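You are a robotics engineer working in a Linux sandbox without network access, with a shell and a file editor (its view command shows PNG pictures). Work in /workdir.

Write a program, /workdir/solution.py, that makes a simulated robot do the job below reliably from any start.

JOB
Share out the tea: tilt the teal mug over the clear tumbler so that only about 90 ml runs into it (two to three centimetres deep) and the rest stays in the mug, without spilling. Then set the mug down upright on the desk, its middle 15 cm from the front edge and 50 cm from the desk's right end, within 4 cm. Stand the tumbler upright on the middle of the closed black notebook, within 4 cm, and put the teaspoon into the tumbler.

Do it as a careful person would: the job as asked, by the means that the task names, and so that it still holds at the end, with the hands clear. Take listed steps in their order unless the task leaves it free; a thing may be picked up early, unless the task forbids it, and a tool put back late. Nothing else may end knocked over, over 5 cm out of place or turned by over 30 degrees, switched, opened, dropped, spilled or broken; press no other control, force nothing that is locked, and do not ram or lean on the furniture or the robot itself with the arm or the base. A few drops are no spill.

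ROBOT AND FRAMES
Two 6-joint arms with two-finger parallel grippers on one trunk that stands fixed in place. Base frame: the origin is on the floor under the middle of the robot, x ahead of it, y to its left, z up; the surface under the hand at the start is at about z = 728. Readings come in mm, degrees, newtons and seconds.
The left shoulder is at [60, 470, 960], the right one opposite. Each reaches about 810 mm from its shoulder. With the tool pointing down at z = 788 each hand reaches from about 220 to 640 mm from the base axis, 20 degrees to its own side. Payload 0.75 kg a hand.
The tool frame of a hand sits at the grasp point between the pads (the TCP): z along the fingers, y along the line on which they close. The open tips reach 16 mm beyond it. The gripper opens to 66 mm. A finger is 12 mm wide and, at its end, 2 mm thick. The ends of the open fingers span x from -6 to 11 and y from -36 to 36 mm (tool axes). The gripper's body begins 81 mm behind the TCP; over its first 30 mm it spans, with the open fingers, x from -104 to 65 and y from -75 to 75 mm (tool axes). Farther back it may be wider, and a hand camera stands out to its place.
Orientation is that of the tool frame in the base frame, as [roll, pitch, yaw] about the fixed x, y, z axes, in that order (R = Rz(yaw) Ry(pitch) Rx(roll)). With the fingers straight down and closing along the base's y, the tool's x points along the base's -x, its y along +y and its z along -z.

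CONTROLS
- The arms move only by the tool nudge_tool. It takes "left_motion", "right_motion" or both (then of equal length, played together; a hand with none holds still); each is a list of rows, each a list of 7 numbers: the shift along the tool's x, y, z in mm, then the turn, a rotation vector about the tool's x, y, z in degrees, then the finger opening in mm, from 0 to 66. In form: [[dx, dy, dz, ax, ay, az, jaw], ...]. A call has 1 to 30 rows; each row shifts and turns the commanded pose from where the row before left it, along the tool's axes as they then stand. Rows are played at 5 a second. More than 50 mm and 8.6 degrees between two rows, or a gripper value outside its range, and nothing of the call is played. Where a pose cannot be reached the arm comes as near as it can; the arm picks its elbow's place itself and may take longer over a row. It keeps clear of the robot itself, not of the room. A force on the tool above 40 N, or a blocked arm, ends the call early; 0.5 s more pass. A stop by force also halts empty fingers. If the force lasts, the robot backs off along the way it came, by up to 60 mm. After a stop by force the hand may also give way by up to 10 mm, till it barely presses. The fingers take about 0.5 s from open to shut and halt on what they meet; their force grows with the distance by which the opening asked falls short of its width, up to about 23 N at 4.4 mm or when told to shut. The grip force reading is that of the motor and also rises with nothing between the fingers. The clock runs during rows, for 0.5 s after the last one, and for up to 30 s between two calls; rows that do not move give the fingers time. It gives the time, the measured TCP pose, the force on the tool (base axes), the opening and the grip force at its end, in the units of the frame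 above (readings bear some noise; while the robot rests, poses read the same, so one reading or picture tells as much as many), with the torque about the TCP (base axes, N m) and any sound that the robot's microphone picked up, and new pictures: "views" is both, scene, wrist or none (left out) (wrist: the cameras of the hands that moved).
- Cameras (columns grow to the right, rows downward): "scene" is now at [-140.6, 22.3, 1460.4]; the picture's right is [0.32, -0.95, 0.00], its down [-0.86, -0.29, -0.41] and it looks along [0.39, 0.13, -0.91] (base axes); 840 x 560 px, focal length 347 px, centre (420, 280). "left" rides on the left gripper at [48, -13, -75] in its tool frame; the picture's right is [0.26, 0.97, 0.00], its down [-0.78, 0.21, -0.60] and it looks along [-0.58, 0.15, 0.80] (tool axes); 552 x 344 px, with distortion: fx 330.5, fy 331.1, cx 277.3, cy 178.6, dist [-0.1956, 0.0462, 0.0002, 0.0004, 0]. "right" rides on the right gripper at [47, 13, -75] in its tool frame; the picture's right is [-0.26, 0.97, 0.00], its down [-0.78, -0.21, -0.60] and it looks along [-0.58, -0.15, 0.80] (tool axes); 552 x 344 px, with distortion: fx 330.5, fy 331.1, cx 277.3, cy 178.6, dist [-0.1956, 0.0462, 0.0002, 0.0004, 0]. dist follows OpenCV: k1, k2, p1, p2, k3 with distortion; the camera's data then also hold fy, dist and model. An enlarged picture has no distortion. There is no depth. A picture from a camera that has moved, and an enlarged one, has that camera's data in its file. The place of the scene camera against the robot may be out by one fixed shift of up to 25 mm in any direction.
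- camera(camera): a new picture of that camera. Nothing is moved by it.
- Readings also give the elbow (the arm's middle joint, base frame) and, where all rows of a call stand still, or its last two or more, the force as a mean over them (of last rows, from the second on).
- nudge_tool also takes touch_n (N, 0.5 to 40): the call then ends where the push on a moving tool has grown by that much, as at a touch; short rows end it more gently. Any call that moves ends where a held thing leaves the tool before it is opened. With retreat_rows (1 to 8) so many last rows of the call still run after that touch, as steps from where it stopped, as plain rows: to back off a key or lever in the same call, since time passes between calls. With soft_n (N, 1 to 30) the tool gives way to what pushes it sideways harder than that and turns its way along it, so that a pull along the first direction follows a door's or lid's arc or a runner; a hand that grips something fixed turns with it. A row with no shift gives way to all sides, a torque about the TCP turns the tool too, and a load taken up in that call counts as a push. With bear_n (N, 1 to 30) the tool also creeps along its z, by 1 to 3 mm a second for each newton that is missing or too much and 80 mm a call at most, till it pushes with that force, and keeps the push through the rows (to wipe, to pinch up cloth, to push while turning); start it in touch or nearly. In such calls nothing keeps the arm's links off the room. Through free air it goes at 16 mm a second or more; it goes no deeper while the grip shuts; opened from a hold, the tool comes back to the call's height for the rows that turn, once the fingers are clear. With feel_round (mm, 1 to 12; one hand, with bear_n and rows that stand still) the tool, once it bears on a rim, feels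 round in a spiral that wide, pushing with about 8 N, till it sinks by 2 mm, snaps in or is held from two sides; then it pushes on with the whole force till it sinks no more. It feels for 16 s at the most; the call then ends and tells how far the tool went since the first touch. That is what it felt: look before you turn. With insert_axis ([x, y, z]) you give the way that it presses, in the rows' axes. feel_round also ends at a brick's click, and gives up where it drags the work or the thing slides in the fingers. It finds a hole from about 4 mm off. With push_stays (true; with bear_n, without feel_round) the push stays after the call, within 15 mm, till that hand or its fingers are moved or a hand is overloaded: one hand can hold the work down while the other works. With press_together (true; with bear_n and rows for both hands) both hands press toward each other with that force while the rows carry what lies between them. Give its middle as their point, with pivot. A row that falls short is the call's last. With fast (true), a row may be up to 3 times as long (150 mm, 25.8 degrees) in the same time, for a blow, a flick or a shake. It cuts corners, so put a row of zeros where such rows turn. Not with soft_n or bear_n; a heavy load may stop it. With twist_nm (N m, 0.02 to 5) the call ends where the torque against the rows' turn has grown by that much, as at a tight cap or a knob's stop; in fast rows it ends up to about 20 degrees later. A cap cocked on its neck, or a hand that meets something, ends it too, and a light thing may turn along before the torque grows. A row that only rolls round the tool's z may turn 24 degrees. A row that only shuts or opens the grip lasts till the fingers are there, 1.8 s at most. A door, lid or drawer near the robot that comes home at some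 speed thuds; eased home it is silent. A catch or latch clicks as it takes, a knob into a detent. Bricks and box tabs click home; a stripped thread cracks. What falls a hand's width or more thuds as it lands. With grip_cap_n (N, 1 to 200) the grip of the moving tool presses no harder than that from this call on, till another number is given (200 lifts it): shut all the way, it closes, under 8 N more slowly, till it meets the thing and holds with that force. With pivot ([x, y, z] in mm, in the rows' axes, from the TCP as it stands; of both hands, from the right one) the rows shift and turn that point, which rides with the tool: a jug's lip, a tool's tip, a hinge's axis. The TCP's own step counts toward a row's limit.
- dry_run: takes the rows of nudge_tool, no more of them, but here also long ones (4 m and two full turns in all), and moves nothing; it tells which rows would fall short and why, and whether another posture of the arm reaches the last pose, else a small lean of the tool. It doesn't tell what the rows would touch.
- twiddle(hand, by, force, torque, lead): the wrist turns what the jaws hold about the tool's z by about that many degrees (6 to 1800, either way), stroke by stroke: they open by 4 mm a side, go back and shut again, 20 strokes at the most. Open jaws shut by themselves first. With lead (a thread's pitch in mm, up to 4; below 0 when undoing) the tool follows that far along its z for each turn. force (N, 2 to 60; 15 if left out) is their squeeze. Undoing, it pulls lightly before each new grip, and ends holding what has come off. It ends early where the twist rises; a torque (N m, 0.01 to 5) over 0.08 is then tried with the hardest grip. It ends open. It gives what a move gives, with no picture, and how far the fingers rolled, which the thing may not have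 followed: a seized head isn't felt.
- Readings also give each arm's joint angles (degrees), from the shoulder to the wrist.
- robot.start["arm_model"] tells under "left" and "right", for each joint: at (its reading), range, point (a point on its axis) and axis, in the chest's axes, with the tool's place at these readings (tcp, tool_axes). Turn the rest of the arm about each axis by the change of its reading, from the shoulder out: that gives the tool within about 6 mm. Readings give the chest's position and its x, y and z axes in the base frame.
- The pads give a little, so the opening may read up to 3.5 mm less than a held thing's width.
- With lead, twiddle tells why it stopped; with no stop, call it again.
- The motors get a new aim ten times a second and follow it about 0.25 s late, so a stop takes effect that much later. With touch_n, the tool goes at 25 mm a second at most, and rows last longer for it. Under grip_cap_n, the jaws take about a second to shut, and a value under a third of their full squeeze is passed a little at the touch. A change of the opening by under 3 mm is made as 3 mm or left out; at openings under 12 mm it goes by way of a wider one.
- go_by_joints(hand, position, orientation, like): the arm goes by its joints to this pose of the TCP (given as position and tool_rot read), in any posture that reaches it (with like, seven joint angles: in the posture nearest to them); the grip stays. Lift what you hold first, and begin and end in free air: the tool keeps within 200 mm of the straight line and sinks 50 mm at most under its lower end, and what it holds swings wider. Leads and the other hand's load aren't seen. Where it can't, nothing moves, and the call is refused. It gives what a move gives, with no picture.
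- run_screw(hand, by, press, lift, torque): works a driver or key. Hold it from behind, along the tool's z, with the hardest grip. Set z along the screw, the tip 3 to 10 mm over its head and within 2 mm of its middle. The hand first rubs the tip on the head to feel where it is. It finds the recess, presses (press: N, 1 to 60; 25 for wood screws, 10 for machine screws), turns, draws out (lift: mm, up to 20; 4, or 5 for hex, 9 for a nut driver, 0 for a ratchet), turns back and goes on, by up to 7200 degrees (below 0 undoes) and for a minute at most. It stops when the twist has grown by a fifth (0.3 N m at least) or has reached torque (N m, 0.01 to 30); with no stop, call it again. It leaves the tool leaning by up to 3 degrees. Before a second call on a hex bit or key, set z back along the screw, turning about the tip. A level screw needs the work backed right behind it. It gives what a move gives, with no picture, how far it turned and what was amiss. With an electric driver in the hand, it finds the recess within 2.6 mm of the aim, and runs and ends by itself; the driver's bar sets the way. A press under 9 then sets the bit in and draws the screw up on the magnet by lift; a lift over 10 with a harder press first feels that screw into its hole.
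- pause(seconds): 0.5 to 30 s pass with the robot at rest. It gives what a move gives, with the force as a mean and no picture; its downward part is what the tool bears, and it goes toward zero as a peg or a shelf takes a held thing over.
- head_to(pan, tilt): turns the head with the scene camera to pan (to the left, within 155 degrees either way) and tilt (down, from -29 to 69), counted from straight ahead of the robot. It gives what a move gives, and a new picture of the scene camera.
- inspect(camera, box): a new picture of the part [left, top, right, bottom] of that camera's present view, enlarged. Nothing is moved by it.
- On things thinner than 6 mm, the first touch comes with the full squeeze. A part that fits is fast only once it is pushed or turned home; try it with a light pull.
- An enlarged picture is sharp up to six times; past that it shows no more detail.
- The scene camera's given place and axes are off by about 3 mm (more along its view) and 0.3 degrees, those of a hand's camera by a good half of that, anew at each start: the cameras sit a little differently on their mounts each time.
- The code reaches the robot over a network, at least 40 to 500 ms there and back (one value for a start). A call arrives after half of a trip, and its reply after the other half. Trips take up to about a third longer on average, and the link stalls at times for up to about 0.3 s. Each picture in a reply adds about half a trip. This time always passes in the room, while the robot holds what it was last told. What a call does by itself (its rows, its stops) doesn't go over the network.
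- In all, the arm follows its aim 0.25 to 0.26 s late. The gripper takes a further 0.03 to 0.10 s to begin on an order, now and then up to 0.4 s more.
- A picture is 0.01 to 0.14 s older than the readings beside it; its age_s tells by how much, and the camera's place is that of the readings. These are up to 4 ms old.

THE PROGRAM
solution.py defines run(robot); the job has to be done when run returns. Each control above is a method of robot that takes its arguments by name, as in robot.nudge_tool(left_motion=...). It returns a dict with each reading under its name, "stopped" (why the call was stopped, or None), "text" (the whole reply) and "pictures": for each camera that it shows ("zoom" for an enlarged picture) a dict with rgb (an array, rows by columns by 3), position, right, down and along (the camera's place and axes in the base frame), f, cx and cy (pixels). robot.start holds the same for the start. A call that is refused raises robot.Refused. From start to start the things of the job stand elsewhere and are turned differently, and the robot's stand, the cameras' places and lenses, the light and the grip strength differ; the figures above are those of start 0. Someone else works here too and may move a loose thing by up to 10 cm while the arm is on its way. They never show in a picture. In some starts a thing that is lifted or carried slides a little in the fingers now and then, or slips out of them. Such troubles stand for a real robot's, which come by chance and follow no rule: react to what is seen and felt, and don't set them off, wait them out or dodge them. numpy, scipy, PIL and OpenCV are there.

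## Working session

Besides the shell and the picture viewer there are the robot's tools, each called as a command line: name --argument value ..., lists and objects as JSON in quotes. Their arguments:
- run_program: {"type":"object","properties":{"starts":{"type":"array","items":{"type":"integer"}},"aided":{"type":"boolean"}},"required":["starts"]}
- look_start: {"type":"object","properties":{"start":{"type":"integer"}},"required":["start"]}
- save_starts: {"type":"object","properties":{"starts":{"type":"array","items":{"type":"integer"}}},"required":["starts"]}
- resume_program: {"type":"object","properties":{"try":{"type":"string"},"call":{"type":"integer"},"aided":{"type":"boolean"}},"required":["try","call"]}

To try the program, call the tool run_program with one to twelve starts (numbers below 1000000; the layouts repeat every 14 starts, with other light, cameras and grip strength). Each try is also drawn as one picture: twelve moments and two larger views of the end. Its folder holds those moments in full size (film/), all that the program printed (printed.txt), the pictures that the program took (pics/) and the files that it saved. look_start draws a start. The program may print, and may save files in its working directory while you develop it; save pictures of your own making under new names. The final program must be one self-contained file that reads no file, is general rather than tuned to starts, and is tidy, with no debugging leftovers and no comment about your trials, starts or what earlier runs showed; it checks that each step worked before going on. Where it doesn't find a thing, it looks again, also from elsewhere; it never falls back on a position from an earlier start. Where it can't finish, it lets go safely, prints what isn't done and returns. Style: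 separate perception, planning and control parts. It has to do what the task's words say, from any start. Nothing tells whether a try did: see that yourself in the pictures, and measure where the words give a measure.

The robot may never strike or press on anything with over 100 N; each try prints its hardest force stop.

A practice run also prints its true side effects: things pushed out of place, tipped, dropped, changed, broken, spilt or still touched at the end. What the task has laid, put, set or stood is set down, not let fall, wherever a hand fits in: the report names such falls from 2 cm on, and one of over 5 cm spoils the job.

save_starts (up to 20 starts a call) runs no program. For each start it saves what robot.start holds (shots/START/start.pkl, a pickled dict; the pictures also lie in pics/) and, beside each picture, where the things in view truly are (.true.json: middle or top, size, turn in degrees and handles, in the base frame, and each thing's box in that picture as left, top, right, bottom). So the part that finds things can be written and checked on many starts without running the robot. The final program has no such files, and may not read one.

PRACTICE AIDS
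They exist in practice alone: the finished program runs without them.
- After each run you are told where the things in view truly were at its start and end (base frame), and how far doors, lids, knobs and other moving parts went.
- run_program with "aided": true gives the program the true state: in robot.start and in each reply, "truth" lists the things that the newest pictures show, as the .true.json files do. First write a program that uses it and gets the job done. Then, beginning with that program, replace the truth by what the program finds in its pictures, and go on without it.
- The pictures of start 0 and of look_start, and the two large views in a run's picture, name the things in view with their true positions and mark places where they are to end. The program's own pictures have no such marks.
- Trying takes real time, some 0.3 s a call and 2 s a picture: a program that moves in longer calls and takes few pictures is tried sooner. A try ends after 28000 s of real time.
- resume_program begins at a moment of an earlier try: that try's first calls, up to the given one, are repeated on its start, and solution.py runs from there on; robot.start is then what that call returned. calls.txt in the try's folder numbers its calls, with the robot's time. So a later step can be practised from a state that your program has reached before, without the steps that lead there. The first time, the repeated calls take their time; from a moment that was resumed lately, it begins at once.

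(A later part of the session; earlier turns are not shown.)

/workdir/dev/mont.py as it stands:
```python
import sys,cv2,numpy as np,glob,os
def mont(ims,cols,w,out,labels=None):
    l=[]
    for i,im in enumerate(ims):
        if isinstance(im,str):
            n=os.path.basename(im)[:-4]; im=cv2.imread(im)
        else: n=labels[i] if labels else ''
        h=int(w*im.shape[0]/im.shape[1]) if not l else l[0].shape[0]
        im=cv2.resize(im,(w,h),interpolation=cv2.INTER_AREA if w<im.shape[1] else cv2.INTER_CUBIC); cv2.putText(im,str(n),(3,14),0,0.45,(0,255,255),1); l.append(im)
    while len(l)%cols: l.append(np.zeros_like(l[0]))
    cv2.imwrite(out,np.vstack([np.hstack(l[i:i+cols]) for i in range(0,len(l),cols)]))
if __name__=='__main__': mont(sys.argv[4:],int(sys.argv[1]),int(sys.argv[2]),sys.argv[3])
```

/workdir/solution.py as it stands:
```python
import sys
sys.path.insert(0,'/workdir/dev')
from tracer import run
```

```bash
cd /workdir/dev/src; cat d_plan.py e_arm.py
```

```text
# ======================================================================================
# Planning: the arms' kinematics and free room
# ======================================================================================

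SHOULDERS = {"left": np.array([60.0, 470.0, 960.0]), "right": np.array([60.0, -470.0, 960.0])}
UPPER_ARM, FOREARM, WRIST_TO_TCP, ELBOW_SET = 305.9, 300.0, 200.0, 11.3
JOINT_LOW = np.array([-170.0, -100.0, 18.0, -172.0, -102.0, -172.0])
JOINT_HIGH = np.array([170.0, 67.0, 165.0, 172.0, 122.0, 172.0])
FINGER_TIP = 16.0
HAND_BODY = np.array([*product((-104, -60, -20, 20, 65), (-75, -25, 25, 75), (-81, -111)),
                      *product((-45, 45), (-45, 45), (-160, -220))], float)
FINGERS = np.array([*product([0], (-22, 22), (16, -20)), *product((-15, 15), (-40, 40), [-55])], float)
FREE_DEPTH = 420.0  # the monitor and the speakers stand farther from the desk's front edge


def about_z(degrees):
    c, s = np.cos(np.radians(degrees)), np.sin(np.radians(degrees))
    return np.array([[c, -s, 0], [s, c, 0], [0, 0, 1]])


def about_y(degrees):
    c, s = np.cos(np.radians(degrees)), np.sin(np.radians(degrees))
    return np.array([[c, 0, s], [0, 1, 0], [-s, 0, c]])


def compose(a, b):
    return Pose(a.position + a.axes @ b.position, a.axes @ b.axes)


def invert(pose):
    return Pose(-pose.axes.T @ pose.position, pose.axes.T)


def moved(pose, shift):
    return Pose(pose.position + shift, pose.axes)


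def wrist_of(tool):
    return tool.position - WRIST_TO_TCP * tool.axes[:, 2]


def tool_pose(side, joints):
    base = about_z(joints[0])
    upper, fore = base @ about_y(joints[1] + ELBOW_SET), base @ about_y(joints[1] + joints[2])
    axes = fore @ about_z(joints[3]) @ about_y(joints[4]) @ about_z(joints[5])
    return Pose(SHOULDERS[side] + UPPER_ARM * upper[:, 2] + FOREARM * fore[:, 2] + WRIST_TO_TCP * axes[:, 2], axes)


def joints_for(side, tool, near=(0, 0, 0, 0, 90, 0)):
    """The posture for a tool pose that is nearest to another, or None where there is none."""
    wrist = wrist_of(tool) - SHOULDERS[side]
    span = np.linalg.norm(wrist)
    bend = (span ** 2 - UPPER_ARM ** 2 - FOREARM ** 2) / (2 * UPPER_ARM * FOREARM)
    if abs(bend) >= 1:
        return None
    raised = np.arccos((UPPER_ARM ** 2 + span ** 2 - FOREARM ** 2) / (2 * UPPER_ARM * span))
    arm = [bearing(wrist), np.degrees(np.arccos(wrist[2] / span) - raised) - ELBOW_SET, np.degrees(np.arccos(bend)) + ELBOW_SET]
    m = (about_z(arm[0]) @ about_y(arm[1] + arm[2])).T @ tool.axes
    roll, pitch, spin = np.degrees([np.arctan2(m[1, 2], m[0, 2]), np.arccos(np.clip(m[2, 2], -1, 1)), np.arctan2(m[2, 1], -m[2, 0])])
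    joints = min(np.r_[arm, roll, pitch, spin], np.r_[arm, wrap(roll + 180), -pitch, wrap(spin + 180)],
                 key=lambda q: abs(wrap(q[3] - near[3])) + abs(q[4] - near[4]))
    return joints if (joints > JOINT_LOW).all() and (joints < JOINT_HIGH).all() else None


def strain(joints):
    """Grows from 0 as a posture nears a joint's end, the stretched elbow or the straight wrist."""
    room = np.minimum(joints - JOINT_LOW, JOINT_HIGH - joints) / [20, 10, 40, 20, 15, 15]
    return float((np.maximum(1 - np.r_[room, abs(joints[4]) / 25], 0) ** 2).sum())


class Room:
    """What a hand has to keep clear of: the desk, the platform, the desk's back and the vessels."""

    def __init__(self, front=None, vessels=()):
        self.front = front
        self.posts = [(vessel.rim, MUG_RADIUS) for vessel in vessels]
        self.posts += [(v.rim + (HANDLE_REACH - 16) * heading(v.handle) - 8 * UP, 16.0) for v in vessels if v.handle is not None]

    def distance(self, points):
        """The least distance from these points to anything but the desk's top."""
        x, y, z = points.T
        distances = [np.max([x - PLATFORM_FRONT, np.abs(y) - PLATFORM_SIDE, z - PLATFORM_TOP], 0)]
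        distances += [np.maximum(np.hypot(x - top[0], y - top[1]) - radius, z - top[2]) for top, radius in self.posts]
        if self.front is not None:
            distances.append(FREE_DEPTH + (points - self.front.point) @ heading(self.front.outward))
        return float(np.min(distances))

    def clearance(self, tool, fingers=True):
        body = tool.position + HAND_BODY @ tool.axes.T
        tips = tool.position + FINGERS @ tool.axes.T
        return min(self.distance(np.vstack([body, tips]) if fingers else body), body[:, 2].min() - DESK - NOTEBOOK_THICKNESS)

    def crowding(self, tool, fingers=True):
        """Grows from 0 as the hand comes near something; endless where it would touch."""
        clearance = self.clearance(tool, fingers)
        return np.inf if clearance < 2 else max(1 - clearance / 35, 0) ** 2


def track(side, tools, joints):
    """The postures that follow these tool poses on from a posture, or None."""
    path = [joints]
    for tool in tools:
        joints = joints_for(side, tool, joints)
        if joints is None or np.abs(joints - path[-1]).max() > 40:
            return None
        path.append(joints)


def straight(side, joints, target):
    start = tool_pose(side, joints)
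    shift, twist = target.position - start.position, turn_vector(target.axes @ start.axes.T)
    return track(side, (Pose(start.position + t * shift, turn(t * twist) @ start.axes) for t in np.linspace(0, 1, 13)[1:]), joints)


def swing(side, joints, target, room):
    """A way from posture to posture for the empty hand, arched as high as it needs to be."""
    t = np.linspace(0, 1, 25)[:, None]
    paths = [joints + t * (target - joints) - arch * np.sin(np.pi * t) * [0, 1, 0, 0, 0, 0] for arch in (0, 6, 12, 20)]
    clearances = [min(room.clearance(tool_pose(side, q)) for q in path[1:-1]) for path in paths]
    return paths[int(np.argmax(np.minimum(clearances, 35)))]


def carry(side, joints, grip, target):
    """A way on which a held thing turns about the vertical and tilts as little and as late as it can."""
    start = compose(tool_pose(side, joints), invert(grip))
    first, last = bearing(start.axes[:, 0]), bearing(target.axes[:, 0])
    leaning = about_z(-first) @ start.axes
    tilting = turn_vector(about_z(-last) @ target.axes @ leaning.T)
    spin = wrap(last - first)
    lateness = (2, 1, 0.6) if tilt_of(target.axes[:, 2]) > tilt_of(start.axes[:, 2]) else (0.6, 1, 2)
    for angle, power in product((spin, spin - np.copysign(360, spin)), lateness):
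        poses = (Pose(start.position + t * (target.position - start.position),
                      about_z(first + t * angle) @ turn(t ** power * tilting) @ leaning) for t in np.linspace(0, 1, 31)[1:])
        path = track(side, (compose(pose, grip) for pose in poses), joints)
        if path is not None and max(map(strain, path)) < max(strain(path[0]), strain(path[-1])) + 0.5:
            return path
    return None


def cheapest(options):
    """The feasible ones of (cost, choice) pairs, the cheapest first."""
    return sorted((option for option in options if np.isfinite(option[0])), key=lambda option: option[0])


def posture_cost(side, tool, room, rise, fingers=True):
    """How awkward it is to come down to a tool pose from a rise above it."""
    high, low = joints_for(side, moved(tool, rise * UP)), joints_for(side, tool)
    if high is None or low is None or np.abs(high - low).max() > 60:
        return np.inf
    return max(strain(high), strain(low)) + room.crowding(tool, fingers)


# ======================================================================================
# Planning: grips, the pour and the places
# ======================================================================================
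# A vessel's frame lies at the middle of its rim, with z along its axis and x toward the
# fingers. The spoon's frame lies under its middle, with x toward the bowl. A grip is the
# tool's pose in the frame of what it holds.

Grasp = namedtuple("Grasp", "side frame grip")
RIM_BITE, HOVER, CARRY_GAP = 12.0, 65.0, 30.0
SPOON_BITE = -35.0


def upright(position, facing):
    return Pose(np.asarray(position, float), about_z(facing))


def rim_grip(lean, flip):
    """One finger inside the wall and one outside, the hand leaning along the rim."""
    axes = about_z(90 * flip - 180) @ about_y(180 + lean)
    return Pose(np.array([MUG_RADIUS - 2, 0, -RIM_BITE]), axes)


def grip_of(vessel, tool):
    """The grip with which a tool at this pose holds this vessel."""
    across = unit(np.cross(vessel.axis, tool.position - vessel.rim))
    return compose(invert(Pose(vessel.rim, np.stack([np.cross(across, vessel.axis), across, vessel.axis], 1))), tool)


def rim_grasps(vessel, room, rise):
    """The ways to take a vessel by its rim, the easiest first."""
    facings = np.arange(0, 360, 15) if vessel.handle is None else vessel.handle + np.array([-110, -90, -70, 70, 90, 110])
    options = []
    for side, flip, lean, facing in product(SHOULDERS, (1, -1), (0, -15, 15, -25, 25, -35, 35, -45, 45), facings):
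        grasp = Grasp(side, upright(vessel.rim, facing), rim_grip(lean, flip))
        in_view = flip == (1 if side == "right" else -1)
        cost = posture_cost(side, compose(grasp.frame, grasp.grip), room, rise)
        options.append((cost + (lean / (60 if lean > 0 else 45)) ** 2 + 0.05 * (not in_view), grasp))
    return cheapest(options)


def set_down_way(side, joints, grip, spots, room, rise):
    """Cost, frame and way for standing a held vessel at one of some frames, coming from a rise above."""
    start = bearing(compose(tool_pose(side, joints), invert(grip)).axes[:, 0])
    options = cheapest((cost + posture_cost(side, compose(frame, grip), room, rise)
                        + 0.1 * abs(wrap(bearing(frame.axes[:, 0]) - start)) / 90, frame) for cost, frame in spots)
    for cost, frame in options[:6]:
        way = carry(side, joints, grip, moved(frame, rise * UP))
        if way is not None and straight(side, way[-1], compose(frame, grip)) is not None:
            return cost, frame, way
    return None


def mug_spots(goal, handle_offset, room):
    """Frames that put the mug, handle included, on its goal or as near to it as there is room."""
    spots = []
    for facing, shift in product(np.arange(0, 360, 20), [np.zeros(3), *(d * heading(a) for d in (20, 60) for a in range(0, 360, 45))]):
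        handle = heading(facing + handle_offset)
        rim = at_height(goal, DESK + MUG_HEIGHT) - (HANDLE_REACH - MUG_RADIUS) / 4 * handle + shift
        outline = np.vstack([circle(rim, UP, MUG_RADIUS, 12)[0], rim + HANDLE_REACH * handle]) - 50 * UP
        free = room.distance(outline)
        if free > 10:
            spots.append((np.linalg.norm(shift) / 20 + max(1 - free / 50, 0), upright(rim, facing)))
    return sorted(spots, key=lambda spot: spot[0])[:40]


def plan_transfer(vessel, spots, room, rise):
    """The grasp with which one hand best takes a vessel to one of some frames."""
    places, plans = {}, []
    for cost, grasp in rim_grasps(vessel, room, rise):
        kind = (grasp.side, grasp.grip.axes.round(2).tobytes())
        if kind not in places:
            places[kind] = min(extra + posture_cost(grasp.side, compose(frame, grasp.grip), room, rise) for extra, frame in spots)
        plans.append((cost + places[kind], grasp))
    for _, grasp in cheapest(plans)[:12]:
        lifted = joints_for(grasp.side, moved(compose(grasp.frame, grasp.grip), rise * UP))
        if set_down_way(grasp.side, lifted, grasp.grip, spots, room, rise):
            return grasp
    return None


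def mug_holds(tilt):
    """How much tea stays in the mug at a tilt."""
    x = (np.arange(100) + 0.5) / 50 * MUG_BORE - MUG_BORE
    depth = np.maximum(MUG_DEPTH - (MUG_BORE - x) * np.tan(np.radians(tilt)), 0)
    return float((2 * np.sqrt(MUG_BORE ** 2 - x ** 2) * depth).mean() * 2 * MUG_BORE / 1000)


def tilt_holding(volume):
    tilts = np.arange(89.0, 9.0, -1.0)
    return float(np.interp(volume, [mug_holds(tilt) for tilt in tilts], tilts))


def pour_frame(tumbler, facing, tilt, rise=0.0):
    """The mug's frame with its lip over the tumbler and its side just clear of the glass."""
    height = max(35 / np.tan(np.radians(tilt)) + 13, 24) + rise
    axes = about_z(facing) @ about_y(-tilt)
    return Pose(tumbler.rim + 4 * heading(facing) + height * UP + MUG_RADIUS * axes[:, 0], axes)


def ready_frame(tumbler, facing, tilt):
    """Like pour_frame, but with all of the mug above the glass."""
    frame = pour_frame(tumbler, facing, tilt)
    lowest = frame.position - MUG_RADIUS * frame.axes[:, 0] - MUG_HEIGHT * frame.axes[:, 2]
    return moved(frame, (tumbler.rim[2] + CARRY_GAP - lowest[2]) * UP)


def pour_tilts(start, end):
    """The tilt row by row: briskly past the first drops, a short hold, and quickly back."""
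    forth = np.linspace(start, end, int(np.ceil((end - start) / 2.3)) + 1)[1:]
    return np.r_[forth, [end] * 5, np.linspace(end, start - 4, 7)[1:]]


def pour_way(side, joints, grip, tumbler, tilt, room, eye):
    """The side from which the held mug best pours, seen side-on from the eye, and the way there."""
    sight = bearing(tumbler.rim - eye)
    options = []
    for facing in np.arange(0, 360, 10):
        frames = [ready_frame(tumbler, facing, tilt), *(pour_frame(tumbler, facing, t) for t in np.linspace(tilt + 8, 92, 12))]
        tools = [compose(frame, grip) for frame in frames]
        first = joints_for(side, tools[0])
        path = None if first is None else track(side, tools, first)
        if path is not None:
            hurry = np.abs(np.diff(path[2:], axis=0)).max() / 20
            cost = max(map(strain, path)) + max(map(room.crowding, tools)) + hurry + np.cos(np.radians(facing - sight)) ** 2
            options.append((cost, (facing, frames[0], first)))
    for cost, (facing, frame, first) in cheapest(options)[:4]:
        way = carry(side, joints, grip, frame)
        if way is not None and np.abs(way[-1] - first).max() < 1:
            return cost, facing, way
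    return None


def plan_pour(mug, tumbler, goal, tilt, room, eye):
    """The grasp with which one hand takes the mug, pours from it and stands it on its goal."""
    rise = TUMBLER_HEIGHT + CARRY_GAP
    beside = Room(room.front, [tumbler])
    for _, grasp in [option for option in rim_grasps(mug, beside, rise) if gap(goal, SHOULDERS[option[1].side]) < 620][:20]:
        lifted = joints_for(grasp.side, moved(compose(grasp.frame, grasp.grip), rise * UP))
        if pour_way(grasp.side, lifted, grasp.grip, tumbler, tilt, beside, eye):
            return grasp
    return None


def spoon_grip(lean):
    """The finger tips on the desk at either edge of the handle, pointing toward the bowl by a lean."""
    axes = about_y(180 - lean)
    corner = abs(np.sin(np.radians(lean))) * 6
    return Pose(np.array([SPOON_BITE, 0, corner]) - FINGER_TIP * axes[:, 2], axes)


def spoon_frame(tumbler, facing, slope):
    """The spoon's frame where it stands in the tumbler, its bowl's tip just above the floor."""
    axes = about_z(facing) @ about_y(slope)
    tip = tumbler.rim + (TUMBLER_FLOOR + 3 - TUMBLER_HEIGHT) * UP + 0.55 * (90 - slope) * heading(facing)
    return Pose(tip - axes @ [SPOON_LENGTH / 2, 0, 8], axes)


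def spoon_entry(tumbler, facing, slope):
    """The spoon's frame with the bowl's tip above the middle of the tumbler."""
    axes = spoon_frame(tumbler, facing, slope).axes
    return Pose(tumbler.rim + CARRY_GAP * UP - axes @ [SPOON_LENGTH / 2 - 8, 0, 8], axes)


def spoon_way(side, joints, grip, tumbler, room):
    """Cost, facing, slope and way for bringing the held spoon over the tumbler."""
    options = []
    for facing, slope in product(np.arange(0, 360, 15), (60, 68, 76)):
        high, low = (compose(frame(tumbler, facing, slope), grip) for frame in (spoon_entry, spoon_frame))
        first = joints_for(side, high)
        path = None if first is None else straight(side, first, low)
        if path is not None:
            options.append((max(map(strain, path)) + room.crowding(low, False) + (76 - slope) / 80, (facing, slope)))
    for cost, (facing, slope) in cheapest(options)[:12]:
        way = carry(side, joints, grip, spoon_entry(tumbler, facing, slope))
        if way is not None and straight(side, way[-1], compose(spoon_frame(tumbler, facing, slope), grip)) is not None:
            return cost, facing, slope, way
    return None


def plan_spoon(spoon, tumbler, room, rise):
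    """The grasp with which one hand takes the spoon and stands it in the tumbler."""
    options = []
    for side, lean, askew in product(SHOULDERS, (20, 10, 0, -10, -20, -30), (0, -7, 7, -14, 14)):
        grasp = Grasp(side, upright(spoon.centre, spoon.yaw + askew), spoon_grip(lean))
        cost = posture_cost(side, compose(grasp.frame, grasp.grip), room, rise)
        options.append((cost + (20 - lean) / 100 + (askew / 14) ** 2, grasp))
    for _, grasp in cheapest(options)[:10]:
        lifted = joints_for(grasp.side, moved(compose(grasp.frame, grasp.grip), rise * UP))
        if spoon_way(grasp.side, lifted, grasp.grip, tumbler, room):
            return grasp
    return None


def looking_tool(side, camera, facing, room):
    """A posture with the fingers down and the hand's camera near a place, looking about this way."""
    tools = (Pose(camera - 75 * UP + 48 * heading(facing + askew), about_z(facing + askew) @ about_y(180)) for askew in (0, -20, 20, -40, 40))
    postures = (joints_for(side, tool) for tool in tools if room.clearance(tool) > 20)
    return next((joints for joints in postures if joints is not None and strain(joints) < 0.5), None)


# ======================================================================================
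# Control: arms and head
# ======================================================================================

class Mishap(Exception):
    """A step went wrong in a way that a fresh look and a new try may mend."""


def required(value, complaint):
    if value is None:
        raise Mishap(complaint)
    return value


class Arm:
    """Moves one arm through postures, making up for the sag and the friction of its joints."""

    FRICTION = np.array([0.15, 1.0, 0.4, 0.2, 0.15, 0.15])
    MIRROR = {"left": np.array([-1, 1, 1, -1, 1, -1]), "right": np.ones(6)}
    MOST_ROWS = 30

    def __init__(self, robot, side):
        self.robot, self.side = robot, side
        self._read(robot.start)
        self._rebase()
        self.opening = float(np.clip(self.width, 0, 66))

    def _read(self, reply):
        self.joints = np.delete(reply[f"{self.side}_joint angles"], 2) * self.MIRROR[self.side]
        self.tool = Pose(np.array(reply[f"{self.side}_position"], float),
                         Rotation.from_euler("xyz", reply[f"{self.side}_tool_rot"], degrees=True).as_matrix())
        self.width = reply[f"{self.side}_width"]

    def _rebase(self):
        self.wanted, self.command = self.joints, self.joints
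        self.sag, self.slack = np.zeros(6), np.zeros(6)

    def follow(self, postures, pressing=False):
        """Plays one posture per row. Unless the hand is pressing on something, its sag is learned."""
        rows, last = [], tool_pose(self.side, self.command)
        wanted, slack, command = self.wanted, self.slack, self.command
        for posture in postures:
            slack = np.clip(slack + (posture - wanted) / 0.15, -1, 1)
            wanted, command = posture, posture + self.sag + self.FRICTION * slack
            command[2] = max(command[2], ELBOW_SET + 5)
            pose = tool_pose(self.side, command)
            step = compose(invert(last), pose)
            rows.append([*step.position.tolist(), *turn_vector(step.axes).tolist(), self.opening])
            last = pose
        try:
            reply = self.robot.nudge_tool(**{f"{self.side}_motion": rows})
        except self.robot.Refused as refusal:
            raise Mishap(f"the {self.side} arm refused a move: {refusal}") from refusal
        self._read(reply)
        self.wanted, self.slack, self.command = wanted, slack, command
        if reply["stopped"]:
            self._rebase()
            raise Mishap(f"the {self.side} arm stopped: {reply['stopped']}")
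        if not pressing:
            self.sag = np.clip(command - self.joints - self.FRICTION * slack, -5, 5)
            self.wanted = self.joints

    def move(self, path, pace=30.0, pressing=False):
        """Goes along a path of postures, easing in and out, at most pace millimetres a row."""
        tools = [tool_pose(self.side, joints) for joints in path]
        steps = [max(np.linalg.norm(b.position - a.position) / pace, np.linalg.norm(turn_vector(b.axes @ a.axes.T)) / 5.5,
                     np.abs(change).max() / 8, 1e-6) for a, b, change in zip(tools, tools[1:], np.diff(path, axis=0))]
        progress = np.r_[0, np.cumsum(steps)]
        calls = int(np.ceil(1.5 * progress[-1] / (self.MOST_ROWS - 2)))
        t = np.linspace(0, 1, int(1.5 * progress[-1] / calls) + 2)[1:]
        for call in range(calls):
            marks = (call + np.r_[t * t * (3 - 2 * t), 1]) * progress[-1] / calls
            self.follow(np.stack([np.interp(marks, progress, angles) for angles in path.T], 1), pressing)

    def go(self, posture, room):
        self.move(swing(self.side, self.joints, required(posture, "a place is out of reach"), room), pace=32)

    def reach(self, tool, pace=15.0, within=3.0):
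        """Goes straight to a tool pose and makes good what is left of the way."""
        for _ in range(3):
            if np.linalg.norm(tool.position - self.tool.position) < within and \
                    np.linalg.norm(turn_vector(tool.axes @ self.tool.axes.T)) < 1.5:
                break
            self.move(required(straight(self.side, self.joints, tool), "a place is out of reach"), pace)

    def rise(self, height, pace=15.0):
        """Goes straight up as much of a height as the arm can."""
        paths = (straight(self.side, self.joints, moved(self.tool, share * height * UP)) for share in (1, 0.7, 0.4))
        self.move(required(next((path for path in paths if path is not None), None), "the arm cannot rise"), pace)

    def touch_down(self, most):
        """Lowers the hand in small steps until it falls behind its aim, as it does on meeting something."""
        start = tool_pose(self.side, self.joints)
        for depth in np.arange(4.0, most + 7, 4.0):
            posture = required(joints_for(self.side, moved(start, -depth * UP), self.joints), "a place is out of reach")
            self.follow([(self.wanted + posture) / 2, posture], pressing=True)
            if self.tool.position[2] - (start.position[2] - depth) > 5.5:
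                return
        raise Mishap("the hand met nothing where it should have")

    def set_fingers(self, opening, pressing=False):
        self.opening = opening
        self.follow([self.wanted] * 3, pressing)

    def look(self):
        return View(self.robot.camera(camera=self.side)["pictures"][self.side])


class Head:
    """The scene camera, with its place corrected by the platform that it sees."""

    def __init__(self, robot):
        self.robot, self.shift, self.whole = robot, None, None

    def turn(self, pan=0.0, tilt=66.0):
        picture = self.robot.head_to(pan=pan, tilt=tilt)["pictures"]["scene"]
        if self.shift is None:
            self.shift = required(camera_shift(View(picture)), "the platform's edges are not to be seen")
        shift = camera_shift(View(picture), self.shift, (20, 20, 0.5))
        self.whole = View(picture, self.shift if shift is None else shift)
        self.offset = self.whole.position - picture["position"]
        return self.whole

    def look(self):
        return View(self.robot.camera(camera="scene")["pictures"]["scene"], self.offset)

    def zoom(self, place, span=0.0):
        """An enlarged picture of a place, at least a span wide."""
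        size = np.array([self.whole.width, self.whole.height])
        half = np.array([3, 2]) * np.clip(round(span * self.whole.scale(place) / 6), 24, size[1] // 4)
        centre = np.clip(self.whole.project(place).round(), half, size - half)
        box = [int(edge) for edge in (*(centre - half), *(centre + half))]
        return View(self.robot.inspect(camera="scene", box=box)["pictures"]["zoom"], self.offset)
```

```bash
cd /workdir/dev/src; cat f_job.py; cat ../tracer.py ../build.py ../dbg.py
```

```text
# ======================================================================================
# Control: the job
# ======================================================================================

Load = namedtuple("Load", "arm grip origin rise outline drift")
PARKED = np.array([12.0, -23.0, 115.0, 0.0, 88.0, 0.0])
SEARCH_PLACES = np.array([[400, -170, DESK], [430, 270, DESK], [300, -520, DESK], [620, 50, DESK]])
SEARCH_AREA = (460, 620)
FRONT_BEVEL, END_BEVEL = 13.0, 7.0  # how far the desk's edges reach beyond where its top is seen to end
RIM_OPENING, SPOON_OPENING = 40.0, 32.0
CLINGING = 12.0  # tea above the lip that a short pour leaves in the mug


class Job:
    def __init__(self, robot):
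        self.arms = {side: Arm(robot, side) for side in SHOULDERS}
        self.head = Head(robot)
        self.front = self.goal = self.mug = self.tumbler = self.notebook = self.load = None
        self.in_mug, self.in_tumbler = None, 0.0

    # ---- looking

    def room(self, without=None):
        return Room(self.front, [v for v in (self.mug, self.tumbler) if v is not None and v is not without])

    def views(self, places):
        """Pictures of these places: from the head, then from a hand if the hands are free."""
        for place in places:
            yield self.head.zoom(place, 700), place
        for place in places if self.load is None else ():
            arm = min(self.arms.values(), key=lambda arm: gap(place, SHOULDERS[arm.side]))
            facing = bearing(place - SHOULDERS[arm.side])
            posture = looking_tool(arm.side, at_height(place - 170 * heading(facing), DESK + 360), facing, self.room())
            if posture is not None:
                arm.go(posture, self.room())
                view = arm.look()
                arm.go(PARKED, self.room())
                yield view, place

    def seek(self, name, finder, first=None):
        places = [*([] if first is None else [at_height(first, DESK)]), *SEARCH_PLACES]
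        return required(next(filter(None, (finder(*sight) for sight in self.views(places))), None), f"the {name} is not to be found")

    def locate_mug(self):
        def finder(view, _):
            for place in teal_blobs(view, DESK + 35)[:2]:
                mug = find_mug(self.head.zoom(at_height(place, DESK + 50)), place)
                if mug:
                    return mug

        self.mug = self.seek("mug", finder, self.mug and self.mug.rim)

    def locate_tumbler(self):
        def finder(view, place):
            tumbler = find_tumbler(view, place, SEARCH_AREA)
            return tumbler and self.see_tumbler(tumbler.rim)

        self.tumbler = (self.tumbler and self.see_tumbler(self.tumbler.rim)) or self.seek("tumbler", finder, self.tumbler and self.tumbler.rim)

    def see_tumbler(self, near):
        """The tumbler if it stands near a place, on the desk or on the notebook."""
        on_notebook = self.notebook is not None and gap(near, self.notebook.centre) < 70
        return find_tumbler(self.head.zoom(near - 25 * UP), near, (70, 70), DESK + NOTEBOOK_THICKNESS * on_notebook)

    def locate_notebook(self):
        self.notebook = self.seek("notebook", lambda view, place: find_notebook(view, place, SEARCH_AREA),
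                                  self.notebook.centre if self.notebook else SEARCH_PLACES[:2].mean(0))

    def locate_spoon(self):
        return self.seek("teaspoon", lambda view, place: find_spoon(view, place, SEARCH_AREA), SEARCH_PLACES[1])

    def locate_goal(self):
        """The mug's goal, from the desk's right end (by the head) and its front edge (by a hand)."""
        self.locate_mug()
        along = wood_grain(self.head.zoom(self.mug.rim, 700), self.mug.rim)
        stretch = self.mug.rim + 600 * heading(along) + 150 * heading(along + 90)
        ends = (find_edge(self.head.turn(pan, 52), self.mug.rim, stretch, (1000, 700), along, 60) for pan in (-45, -25, -60))
        end = next(filter(None, ends), None)
        self.head.turn()
        end = required(end, "the desk's right end is not to be found")
        front = required(next(filter(None, self.front_edges(end.outward - 90)), None), "the desk's front edge is not to be found")
        self.front = Edge(front.point + FRONT_BEVEL * heading(front.outward), end.outward - 90)
        normals = heading(np.array([self.front.outward, end.outward]))
        offsets = [self.front.point @ normals[0] - MUG_FROM_FRONT, end.point @ normals[1] + END_BEVEL - MUG_FROM_END]
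        self.goal = at_height(np.linalg.solve(normals[:, :2], offsets), DESK)

    def front_edges(self, outward):
        """What the right hand sees of the front edge, with the mug as its landmark, from place after place."""
        arm = self.arms["right"]
        for back, height in ((70, 300), (40, 340), (100, 270)):
            posture = looking_tool(arm.side, at_height(self.mug.rim - back * heading(outward), DESK + height), outward, self.room())
            if posture is None:
                continue
            arm.go(posture, self.room())
            view = arm.look()
            mug = find_mug(self.head.zoom(self.mug.rim - 45 * UP), self.mug.rim)
            seen = mug and find_rim(view, mug, white_rim, 30)
            if seen:
                aim_by_landmark(view, wrist_of(arm.tool), seen.rim, mug.rim)
                yield find_edge(view, mug.rim, mug.rim + 200 * heading(outward), (400, 400), outward, 0)

    # ---- taking and leaving things

    def park(self):
        for arm in self.arms.values():
            if np.abs(arm.joints - PARKED).max() > 5:
                if arm.tool.position[2] < DESK + 170:
                    arm.rise(DESK + 190 - arm.tool.position[2])
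                arm.go(PARKED, self.room())

    def take_vessel(self, vessel, grasp, outline, rise):
        """Comes down over the rim under the hand's camera, grips the wall and lifts."""
        arm = self.arms[grasp.side]
        tool = compose(grasp.frame, grasp.grip)
        arm.opening = RIM_OPENING
        arm.go(joints_for(arm.side, moved(tool, HOVER * UP)), self.room())
        seen = vessel
        for height, reach in ((34, 20), (0, 10), (0, 0)):
            seen = required(find_rim(arm.look(), seen, outline, reach), "the rim is not where it was")
            if np.linalg.norm(seen.rim - vessel.rim) > 40:
                raise Mishap("the rim is not where it was")
            arm.reach(moved(tool, seen.rim - vessel.rim + height * UP), pace=10)
        arm.set_fingers(0.0)
        if not 1.0 < arm.width < 10:
            raise Mishap(f"the fingers closed to {arm.width:.0f} mm on the rim")
        self.load = Load(arm, grasp.grip, grasp.frame, rise, outline, seen.rim - vessel.rim)
        arm.reach(moved(arm.tool, rise * UP), within=10)
        self.check_load()

    def check_load(self):
        """Makes sure that the thing is still held, and sees how a vessel sits in the fingers."""
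        arm, grip, outline = self.load.arm, self.load.grip, self.load.outline
        if arm.width < 1.0:
            self.load = None
            raise Mishap("what the hand held has slipped out")
        if outline:
            frame = compose(arm.tool, invert(grip))
            seen = find_rim(arm.look(), Vessel(frame.position, frame.axes[:, 2]), outline, 0)
            if seen:
                self.load = self.load._replace(grip=grip_of(seen, arm.tool))

    def stand(self, frame, drift):
        """Lowers the load from above a frame until it bears, lets go and rises."""
        arm = self.load.arm
        arm.reach(moved(compose(frame, self.load.grip), drift + 14 * UP), pace=10)
        arm.touch_down(40)
        arm.set_fingers(RIM_OPENING if self.load.outline else SPOON_OPENING)
        self.load = None
        arm.rise(HOVER)

    def put_back(self):
        """Returns what a hand holds to where it was taken from."""
        arm, grip, origin, rise, _, drift = self.load
        arm.rise(40)
        way = required(carry(arm.side, arm.joints, grip, moved(origin, rise * UP)), "there is no way back")
        arm.move(way, pace=20)
        self.stand(origin, drift)

    def recover(self):
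        """Leaves the hands empty, open and out of the way."""
        if self.load and self.load.arm.width >= 1.0:
            self.put_back()
        self.load = None
        for arm in self.arms.values():
            if arm.opening < SPOON_OPENING:
                arm.set_fingers(SPOON_OPENING)
        self.park()

    # ---- the steps

    def survey(self):
        self.park()
        self.head.turn()
        self.locate_goal()
        self.park()

    def share_tea(self):
        """Pours the tumbler's share and stands the mug on its goal."""
        self.locate_mug()
        self.locate_tumbler()
        self.in_mug = required(tea_in_mug(self.head.zoom(self.mug.rim - 45 * UP), self.mug), "the tea in the mug is not to be seen")
        eye = self.head.whole.position
        grasp = required(plan_pour(self.mug, self.tumbler, self.goal, self.ready_tilt(), self.room(), eye), "no hand can pour")
        self.take_vessel(self.mug, grasp, white_rim, TUMBLER_HEIGHT + CARRY_GAP)
        for _ in range(3):
            if self.in_tumbler < SHARE - 13:
                self.pour()
        self.stand_mug(self.mug.handle - bearing(grasp.frame.axes[:, 0]))
        self.park()

    def ready_tilt(self):
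        return min(tilt_holding(self.in_mug) - 20, 45)

    def mug_error(self, drift):
        """Where the head sees the held mug, against where the arm's readings put it."""
        arm = self.load.arm
        frame = compose(arm.tool, invert(self.load.grip))
        guess = Vessel(frame.position - drift, frame.axes[:, 2])
        view = self.head.zoom(guess.rim - 45 * guess.axis)
        seen = required(find_held_mug(view, guess), "the mug is not to be seen in the hand")
        twist = turn_onto(guess.axis, seen.axis)
        wrist = wrist_of(arm.tool)
        frame = Pose(wrist + twist @ (frame.position - wrist), twist @ frame.axes)
        return compose(invert(frame), arm.tool), frame.position - seen.rim, view

    def pour(self):
        arm = self.load.arm
        ready, onset = self.ready_tilt(), tilt_holding(self.in_mug)
        for _ in range(3):
            tumbler = self.tumbler
            _, facing, way = required(pour_way(arm.side, arm.joints, self.load.grip, tumbler, ready, self.room(self.mug),
                                               self.head.whole.position), "there is no way to pour")
            arm.move(way, pace=22)
            self.locate_tumbler()
            if gap(self.tumbler.rim, tumbler.rim) < 15:
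                break
        self.check_load()
        grip, drift, _ = self.mug_error(self.load.drift)
        start = pour_frame(self.tumbler, facing, onset - 9)
        for rise in (15, 0, 0, 0):
            target = moved(compose(start, grip), drift + rise * UP)
            if np.linalg.norm(target.position - arm.tool.position) < 3:
                break
            arm.reach(target, pace=8, within=2)
            grip, drift, view = self.mug_error(drift)
        seen = find_tumbler(view, self.tumbler.rim, (30, 30))
        if seen is None or gap(seen.rim, self.tumbler.rim) > 8:
            raise Mishap("the tumbler is not where it was")
        end = min(tilt_holding(self.in_mug + self.in_tumbler - SHARE - CLINGING), 88)
        tools = [moved(compose(pour_frame(self.tumbler, facing, tilt), grip), drift) for tilt in pour_tilts(onset - 9, end)]
        arm.follow(required(track(arm.side, tools, arm.joints), "there is no way to pour")[1:])
        arm.reach(moved(compose(ready_frame(self.tumbler, facing, ready), grip), drift), pace=10, within=10)
        poured = required(tea_in_tumbler(self.head.zoom(self.tumbler.rim - 25 * UP), self.tumbler), "no tea is to be seen in the tumbler")
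        self.in_mug, self.in_tumbler = self.in_mug + self.in_tumbler - poured, poured
        print(f"The tumbler holds {poured:.0f} ml and the mug {self.in_mug:.0f} ml.")

    def stand_mug(self, handle_offset):
        arm, room = self.load.arm, self.room(self.mug)
        spots = mug_spots(self.goal, handle_offset, room)
        _, frame, way = required(set_down_way(arm.side, arm.joints, self.load.grip, spots, room, self.load.rise), "the mug's goal is out of reach")
        arm.move(way, pace=22)
        self.check_load()
        arm.reach(moved(compose(frame, self.load.grip), self.load.drift + 40 * UP), within=8)
        grip, drift, _ = self.mug_error(self.load.drift)
        self.load = self.load._replace(grip=grip)
        self.stand(frame, drift - 6 * UP)
        self.mug = Vessel(frame.position, UP, bearing(frame.axes[:, 0]) + handle_offset)

    def notebook_spots(self):
        return [(0.0, upright(self.notebook.centre + TUMBLER_HEIGHT * UP, facing)) for facing in range(0, 360, 15)]

    def stand_tumbler(self):
        self.locate_notebook()
        self.locate_tumbler()
        room, rise = self.room(self.tumbler), 45.0
        grasp = required(plan_transfer(self.tumbler, self.notebook_spots(), room, rise), "no hand reaches both tumbler and notebook")
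        self.take_vessel(self.tumbler, grasp, glass_rim, rise + NOTEBOOK_THICKNESS)
        arm = self.load.arm
        for _ in range(3):
            notebook = self.notebook
            _, frame, way = required(set_down_way(arm.side, arm.joints, self.load.grip, self.notebook_spots(), room, rise), "the notebook is out of reach")
            arm.move(way, pace=20)
            self.locate_notebook()
            if gap(self.notebook.centre, notebook.centre) < 15:
                break
        self.check_load()
        self.stand(frame, self.load.drift)
        self.tumbler = Vessel(frame.position)
        self.park()

    def take_spoon(self, spoon, grasp):
        """Comes down over the handle under the hand's camera, feels for the desk, grips and lifts."""
        arm, rise = self.arms[grasp.side], 130.0
        askew = bearing(grasp.frame.axes[:, 0]) - spoon.yaw
        arm.opening = 66.0
        arm.go(joints_for(arm.side, compose(compose(grasp.frame, grasp.grip), Pose(np.array([25.0, 0, -70]), np.eye(3)))), self.room())
        seen = spoon
        for height, leeway in ((30, 30), (7, 12)):
            seen = required(find_spoon(arm.look(), seen.centre, (2 * leeway,) * 2, seen.yaw + np.arange(-12, 13, 3), 10), "the teaspoon is not where it was")
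            arm.opening = 50.0 if height > 10 else SPOON_OPENING
            arm.reach(moved(compose(upright(seen.centre, seen.yaw + askew), grasp.grip), height * UP), pace=10, within=2)
        arm.touch_down(25)
        arm.look()
        arm.set_fingers(0.0, pressing=True)
        if not 2.0 < arm.width < 14:
            raise Mishap(f"the fingers closed to {arm.width:.0f} mm on the teaspoon")
        self.load = Load(arm, grasp.grip, grasp.frame, rise, None, seen.centre - spoon.centre)
        arm.rise(rise)
        self.check_load()

    def put_spoon(self):
        self.locate_tumbler()
        spoon = self.locate_spoon()
        self.take_spoon(spoon, required(plan_spoon(spoon, self.tumbler, self.room(), 130), "no hand reaches the teaspoon"))
        arm, grip = self.load.arm, self.load.grip
        _, facing, slope, way = required(spoon_way(arm.side, arm.joints, grip, self.tumbler, self.room()), "the tumbler is out of reach")
        arm.move(way, pace=25)
        self.check_load()
        seen = Vessel(find_rim(arm.look(), self.tumbler, glass_rim, 20).rim)
        self.head.zoom(self.tumbler.rim)
        arm.reach(compose(spoon_entry(seen, facing, slope), grip))
        arm.reach(compose(spoon_frame(seen, facing, slope), grip), pace=8)
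        arm.look()
        self.head.zoom(self.tumbler.rim)
        arm.set_fingers(SPOON_OPENING)
        self.load = None
        arm.reach(moved(arm.tool, 20 * UP - 50 * arm.tool.axes[:, 2]), within=10)
        self.park()
        self.head.zoom(self.tumbler.rim)


def run(robot):
    job = Job(robot)
    for step in (job.survey, job.share_tea, job.stand_tumbler, job.put_spoon):
        step()
"""dev wrapper: logs perception results and arm moves to log.txt"""
import sol,numpy as np,traceback,time,pickle,os
np.set_printoptions(precision=1,suppress=True,linewidth=220)
F=None; ST={'call':0,'truth':{},'depth':0}
def log(*a): print(*a,file=F,flush=True)
def fmt(x):
    if isinstance(x,tuple) and hasattr(x,'_fields'):
        if isinstance(x,sol.Vessel): return f"rim{x.rim} tilt {sol.tilt_of(x.axis):.1f}@{sol.bearing(x.axis):.0f} h{x.handle if x.handle is None else round(x.handle)}"
        if isinstance(x,sol.Flat): return f"{x.centre} yaw {x.yaw:.0f}"
        if isinstance(x,sol.Edge): return f"{x.point} out {x.outward:.1f}"
        if isinstance(x,sol.Grasp): return f"{x.side} face {sol.bearing(x.frame.axes[:,0]):.0f} lean {np.degrees(np.arcsin(sol.compose(x.frame,x.grip).axes[2,0])):.0f}"
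    if isinstance(x,float): return f"{x:.1f}"
    return str(x)
Q=[];M=[]
def install():
    fo=sol.fit_outline; bm=sol.best_match
    def f1(*a,**k): r=fo(*a,**k); Q.append(r.quality); return r
    def f2(*a): r=bm(*a); M.append(r[0]); return r
    sol.fit_outline=f1; sol.best_match=f2
    def wrapf(name):
        f=getattr(sol,name)
        def g(*a,**k):
            Q.clear(); M.clear(); r=f(*a,**k)
            log(f"  [{ST['call']}] {name}: {fmt(r)} q={max(Q) if Q else 0:.2f}"+(f" m={M[-1]:.2f}" if M else '')+(f" pic={getattr(a[0],'tag','')}" if isinstance(a[0],sol.View) else '')); return r
        setattr(sol,name,g)
    for n in 'camera_shift find_mug find_held_mug tea_in_mug tea_in_tumbler find_tumbler find_rim find_notebook find_spoon find_edge plan_pour plan_transfer plan_spoon'.split():
        if hasattr(sol,n): wrapf(n)
    vi=sol.View.__init__
    def vinit(s,p,*a): vi(s,p,*a); s.tag=ST['call']; ST['views'].append((ST['call'],s.position.copy()))
    sol.View.__init__=vinit
    fl=sol.Arm.follow
    def follow(s,P,*a,**k):
        try: fl(s,P,*a,**k)
        finally:
            w=sol.tool_pose(s.side,P[-1]); log(f"  [{ST['call']}] {s.side[0]} n={len(P)} at {s.tool.position} err {s.tool.position-w.position} w={s.width} t={ST['clock']:.0f}")
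    sol.Arm.follow=follow
    for n,f in list(vars(sol.Job).items()):
        if callable(f) and n in 'survey share_tea pour stand_mug stand_tumbler put_spoon take_spoon take_vessel check_load stand put_back recover mug_error locate_goal review'.split():
            def mk(n,f):
                def g(s,*a,**k):
                    if n not in('check_load','mug_error'): log(f"{n} [{ST['call']}]",TR())
                    try: r=f(s,*a,**k)
                    except sol.Mishap as e: log('MISHAP in',n,e); raise
                    if n=='check_load' and s.load: log('  grip',s.load.grip.position,s.load.grip.axes[:,2]*57.3,'drift',s.load.drift)
                    if n=='mug_error': log('  mug_error grip',r[0].position,r[0].axes[:,2]*57.3,'drift',r[1])
                    if n=='locate_goal': log('  goal',s.goal)
                    return r
                return g
            setattr(sol.Job,n,mk(n,f))
def TR():
    return ' '.join(f"{k[:3]}{t['centre']}/{t.get('yaw')}/{t.get('tilt')}" for k,t in ST['truth'].items())
class Spy:
    def __init__(s,robot): s.r=robot; s.start=robot.start; s.Refused=robot.Refused
    def __getattr__(s,n):
        f=getattr(s.r,n)
        def g(**k):
            r=f(**k); ST['call']+=1; ST['clock']=r.get('clock',0)
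            for t in r.get('truth') or []:
                if t['name'] in('mug','tumbler','notebook','teaspoon'): ST['truth'][t['name']]=t
            ST['all'].append((ST['call'],n,{a:b for a,b in r.items()}))
            if r.get('stopped'): log('STOPPED',r['stopped'],'|',r['text'][:300])
            return r
        return g
def run(robot):
    global F
    F=open('log.txt','w'); ST['views']=[]; ST['all']=[]; ST['clock']=0; install()
    try: sol.run(Spy(robot))
    except Exception: log(traceback.format_exc()); print(traceback.format_exc()[-300:])
    finally: pickle.dump(dict(calls=ST['all'],views=dict(ST['views'])),open('trace.pkl','wb'))
import glob,sys
src=''.join(open(f).read() for f in sorted(glob.glob('/workdir/dev/src/[a-z]_*.py'))).rstrip()+'\n'
open('/workdir/dev/sol.py','w').write(src)
if len(sys.argv)>1: open('/workdir/solution.py','w').write(src)
print(src.count('\n'),'lines')
import sol,numpy as np,cv2,json,glob,pickle,time
from sol import *
from mont import mont
np.set_printoptions(precision=1,suppress=True,linewidth=200)
FITS=[]; MATCH=[]
_fo=sol.fit_outline; _bm=sol.best_match
def fo(view,outline,*a,**k):
    f=_fo(view,outline,*a,**k); FITS.append((view,outline,f)); return f
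def bm(*a):
    m=_bm(*a); MATCH.append(m); return m
sol.fit_outline=fo; sol.best_match=bm
def last():
    "best fit since last call"
    b=max(FITS,key=lambda e:e[2].quality); FITS.clear(); return b
def draw(e,crop=0,z=1):
    view,outline,f=e
    im=cv2.resize(view.rgb[:,:,::-1].astype(np.uint8),None,fx=z,fy=z,interpolation=cv2.INTER_CUBIC)
    U=np.concatenate([contour_pixels(view,c)[0] for c in outline(f.params)])
    for u in U:
        if view.shows(u): cv2.circle(im,tuple(np.round(((u+.5)*z-.5)*16).astype(int)),14,(0,255,0),-1,cv2.LINE_AA,4)
    if crop:
        c=((U.min(0)+U.max(0))/2*z).astype(int); im=cv2.getRectSubPix(im,(crop,crop),(float(c[0]),float(c[1])))
    cv2.putText(im,'%.2f'%f.quality,(3,im.shape[0]-5),0,0.5,(0,255,255),1)
    return im
def pic(f):
    p=json.load(open(f[:-4]+'.json')); p['rgb']=cv2.imread(f)[:,:,::-1].copy(); return p
```

```bash
cd /workdir; head -75 runs/013_start0/log.txt; cd dev; python mont.py 3 552 /tmp/a.png ../runs/013_start0/pics/{113,116,121}_left.png ../runs/013_start0/pics/{108,109}_zoom.png ../runs/013_start0/pics/091_right.png
```

```text
survey [0] 
  [1] l n=26 at [ 290.3  520.7 1046.4] err [-2.3  1.3 -2.7] w=66.0 t=6
  [2] r n=11 at [ 291.6 -422.5 1050.1] err [-1.  -1.9  1. ] w=66.0 t=9
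  [3] camera_shift: [-0.3  1.4  5.1] q=0.84 pic=3
  [3] camera_shift: [-0.3  1.4  5.1] q=0.84 pic=3
locate_goal [3] mug[378.0, -285.0, 775.0]/-93.0/0 tum[289.0, -140.0, 774.0]/-37.0/0 not[371.0, 76.0, 734.0]/149.0/0 tea[320.0, 323.0, 735.0]/-180.0/0
  [5] find_mug: rim[ 378.9 -264.7  824. ] tilt 0.0@0 h-93 q=0.88 pic=5
  [7] camera_shift: [-1.6 -2.4  5.1] q=0.92 pic=7
  [7] find_edge: [ 532.8 -757.   728. ] out -88.3 q=0.00 pic=7
  [8] camera_shift: [-0.2  1.5  5.1] q=0.84 pic=8
  [9] r n=25 at [ 358.4 -351.  1010.2] err [-1.2  2.1 -3.7] w=66.0 t=22
  [10] r n=25 at [ 400.9 -262.6  954.3] err [-0.   1.5  1.3] w=66.0 t=28
  [12] find_mug: rim[ 379.  -264.7  824. ] tilt 0.0@0 h-93 q=0.88 pic=12
  [12] find_rim: rim[ 371.2 -267.2  829.7] tilt 3.7@55 h-93 q=0.87 pic=11
  [12] find_edge: [ 213.1 -270.7  728. ] out -180.3 q=0.00 pic=11
  goal [ 350.1 -269.1  728. ]
  [13] r n=25 at [ 359.5 -351.1 1015.8] err [-0.3  0.1  2.1] w=66.0 t=35
  [14] r n=25 at [ 291.6 -421.9 1050.5] err [-1.  -1.3  1.4] w=66.0 t=41
share_tea [14] mug[378.0, -285.0, 775.0]/-93.0/0 tum[289.0, -140.0, 774.0]/-37.0/0 not[371.0, 76.0, 734.0]/149.0/0 tea[320.0, 323.0, 735.0]/-180.0/0
  [16] find_mug: rim[ 379.  -264.7  824. ] tilt 0.0@0 h-93 q=0.87 pic=16
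  [17] find_tumbler: rim[ 290.3 -138.9  818.7] tilt 0.0@0 hNone q=0.90 pic=17
  [18] find_tumbler: rim[ 290.3 -138.9  818.7] tilt 0.0@0 hNone q=0.87 pic=18
  [19] tea_in_mug: 129.8 q=1.00 pic=19
  [19] plan_pour: right face 157 lean -0 q=0.00
take_vessel [19] mug[378.0, -285.0, 775.0]/-93.0/0 tum[289.0, -140.0, 774.0]/-37.0/0 not[371.0, 76.0, 734.0]/149.0/0 tea[320.0, 323.0, 735.0]/-180.0/0
  [20] r n=17 at [ 344.1 -249.5  873.5] err [-1.4  1.  -3.5] w=40.0 t=47
  [21] find_rim: rim[ 376.4 -270.9  823. ] tilt 2.1@-68 h-93 q=0.85 pic=21
  [22] r n=6 at [ 341.6 -256.7  845.4] err [-1.3 -0.   0.4] w=40.0 t=50
  [23] find_rim: rim[ 378.1 -271.6  823.4] tilt 1.8@-40 h-93 q=0.79 pic=23
  [24] r n=7 at [ 345.  -258.   811.6] err [ 0.4 -0.7  0.2] w=40.0 t=52
  [25] find_rim: rim[ 379.8 -272.7  824. ] tilt 1.8@-20 h-93 q=0.73 pic=25
  [26] r n=3 at [ 344.7 -258.2  811.1] err [-0.9 -0.3 -0.4] w=5.2 t=54
  [27] r n=14 at [ 343.1 -257.9  928.1] err [-1.6  0.3 -3.7] w=5.2 t=57
  [28] find_rim: rim[ 377.2 -275.7  941.5] tilt 1.9@-15 hNone q=0.64 pic=28
  grip [ 38.    0.  -14.7] [ -1.5  -0.1 -57.3] drift [ 0.8 -7.9  0. ]
pour [28] mug[375.0, -290.0, 893.0]/-99.0/1 tum[289.0, -140.0, 774.0]/-37.0/0 not[371.0, 76.0, 734.0]/149.0/0 tea[320.0, 323.0, 735.0]/-180.0/0
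  [29] r n=19 at [277.4 -67.7 956.7] err [-0.  -1.5 -2.9] w=4.7 t=62
  [30] find_tumbler: rim[ 290.  -138.5  818.7] tilt 0.0@0 hNone q=0.53 pic=30
  [31] find_rim: rim[ 284.5 -102.2  943.3] tilt 38.3@-84 hNone q=0.57 pic=31
  grip [ 36.    0.  -11.2] [ -3.5   2.8 -57.1] drift [ 0.8 -7.9  0. ]
  [32] find_held_mug: rim[284.4 -97.4 934.3] tilt 34.4@-81 hNone q=0.71 pic=32
  mug_error grip [ 48.9  -7.2 -11.8] [  0.3   0.8 -57.3] drift [ -4.2 -17.7   4.3]
  [33] r n=7 at [281.5 -85.7 941.9] err [ 1.  -0.8  2.4] w=4.7 t=65
  [34] r n=2 at [281.  -84.8 939.7] err [0.5 0.1 0.2] w=4.7 t=66
  [35] find_held_mug: rim[ 284.  -112.4  906.3] tilt 47.1@-79 hNone q=0.68 pic=35
  mug_error grip [ 53.3  -9.8 -11.7] [  1.5   0.  -57.3] drift [ -4.6 -18.3   2.3]
  [36] r n=4 at [281.7 -82.6 925.3] err [-0.5 -0.4 -0.5] w=4.7 t=68
  [37] find_held_mug: rim[ 283.8 -110.3  891.4] tilt 48.0@-79 hNone q=0.66 pic=37
  mug_error grip [ 53.7 -10.2 -11.7] [  1.6  -0.1 -57.3] drift [ -4.5 -18.    1.9]
  [37] find_tumbler: rim[ 290.2 -138.7  818.7] tilt 0.0@0 hNone q=0.49 pic=37
  [38] r n=25 at [280.8 -79.1 924.2] err [-1.2 -1.5 -1.2] w=4.7 t=74
  [39] r n=9 at [280.7 -71.4 973.4] err [-0.2  0.1  0.1] w=4.7 t=77
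  [40] tea_in_tumbler: 93.6 q=0.70 pic=40
stand_mug [40] mug[265.0, -80.0, 907.0]/-150.0/38 tum[289.0, -140.0, 774.0]/-37.0/0 not[371.0, 76.0, 734.0]/149.0/0 tea[320.0, 323.0, 735.0]/-180.0/0
  [41] r n=16 at [ 352.1 -228.   935.1] err [-0.1  0.9  1.6] w=4.7 t=81
  [42] find_rim: rim[ 357.4 -265.4  944.5] tilt 5.8@47 hNone q=0.39 pic=42
  grip [38.3  0.  -7. ] [  1.   -1.9 -57.3] drift [ 0.8 -7.9  0. ]
  [43] r n=9 at [ 352.6 -233.5  858.9] err [-0.   1.   1.9] w=3.6 t=84
  [44] find_held_mug: rim[ 368.8 -267.7  850.4] tilt 4.1@-129 hNone q=0.56 pic=44
  mug_error grip [29.1 11.9 -7. ] [ -1.7   1.5 -57.3] drift [ 0.1  7.2 14.7]
stand [44] mug[351.0, -276.0, 811.0]/-138.0/4 tum[289.0, -140.0, 774.0]/-37.0/0 not[371.0, 76.0, 734.0]/149.0/0 tea[320.0, 323.0, 735.0]/-180.0/0
  [45] r n=5 at [ 342.2 -230.7  840.1] err [ 0.5 -0.2  0.4] w=3.6 t=86
  [46] r n=2 at [ 343.1 -230.   837.5] err [0.7 0.4 1.6] w=3.6 t=87
  [47] r n=2 at [ 341.5 -231.2  832.5] err [-0.9 -0.8  0.6] w=3.6 t=88
  [48] r n=2 at [ 341.5 -231.   828.5] err [-0.9 -0.6  0.6] w=3.6 t=89
  [49] r n=2 at [ 341.1 -230.1  824.8] err [-1.3  0.3  0.9] w=3.6 t=90
  [50] r n=2 at [ 340.8 -230.2  821.3] err [-1.6  0.2  1.4] w=3.6 t=91
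  [51] r n=2 at [ 341.6 -229.3  820.9] err [-0.8  1.1  5. ] w=3.6 t=92
  [52] r n=2 at [ 342.7 -228.3  820.6] err [0.3 2.1 8.7] w=3.9 t=94
  [53] r n=3 at [ 340.9 -230.   813.7] err [-1.5  0.4  1.8] w=39.8 t=95
  [54] r n=8 at [ 341.2 -229.9  879.1] err [0.3 0.1 0.4] w=39.8 t=97
  [55] r n=5 at [ 341.4 -229.9  918.8] err [ 0.2 -0.   0.8] w=39.8 t=99
  [56] r n=13 at [ 290.  -421.7 1051.3] err [-2.6 -1.1  2.2] w=39.8 t=102
stand_tumbler [56] mug[339.0, -274.0, 775.0]/-138.0/0 tum[289.0, -140.0, 774.0]/-37.0/0 not[371.0, 76.0, 734.0]/149.0/0 tea[320.0, 323.0, 735.0]/-180.0/0
  [57] find_notebook: [369.7  73.5 741. ] yaw 59 q=0.72 m=0.93 pic=57
```

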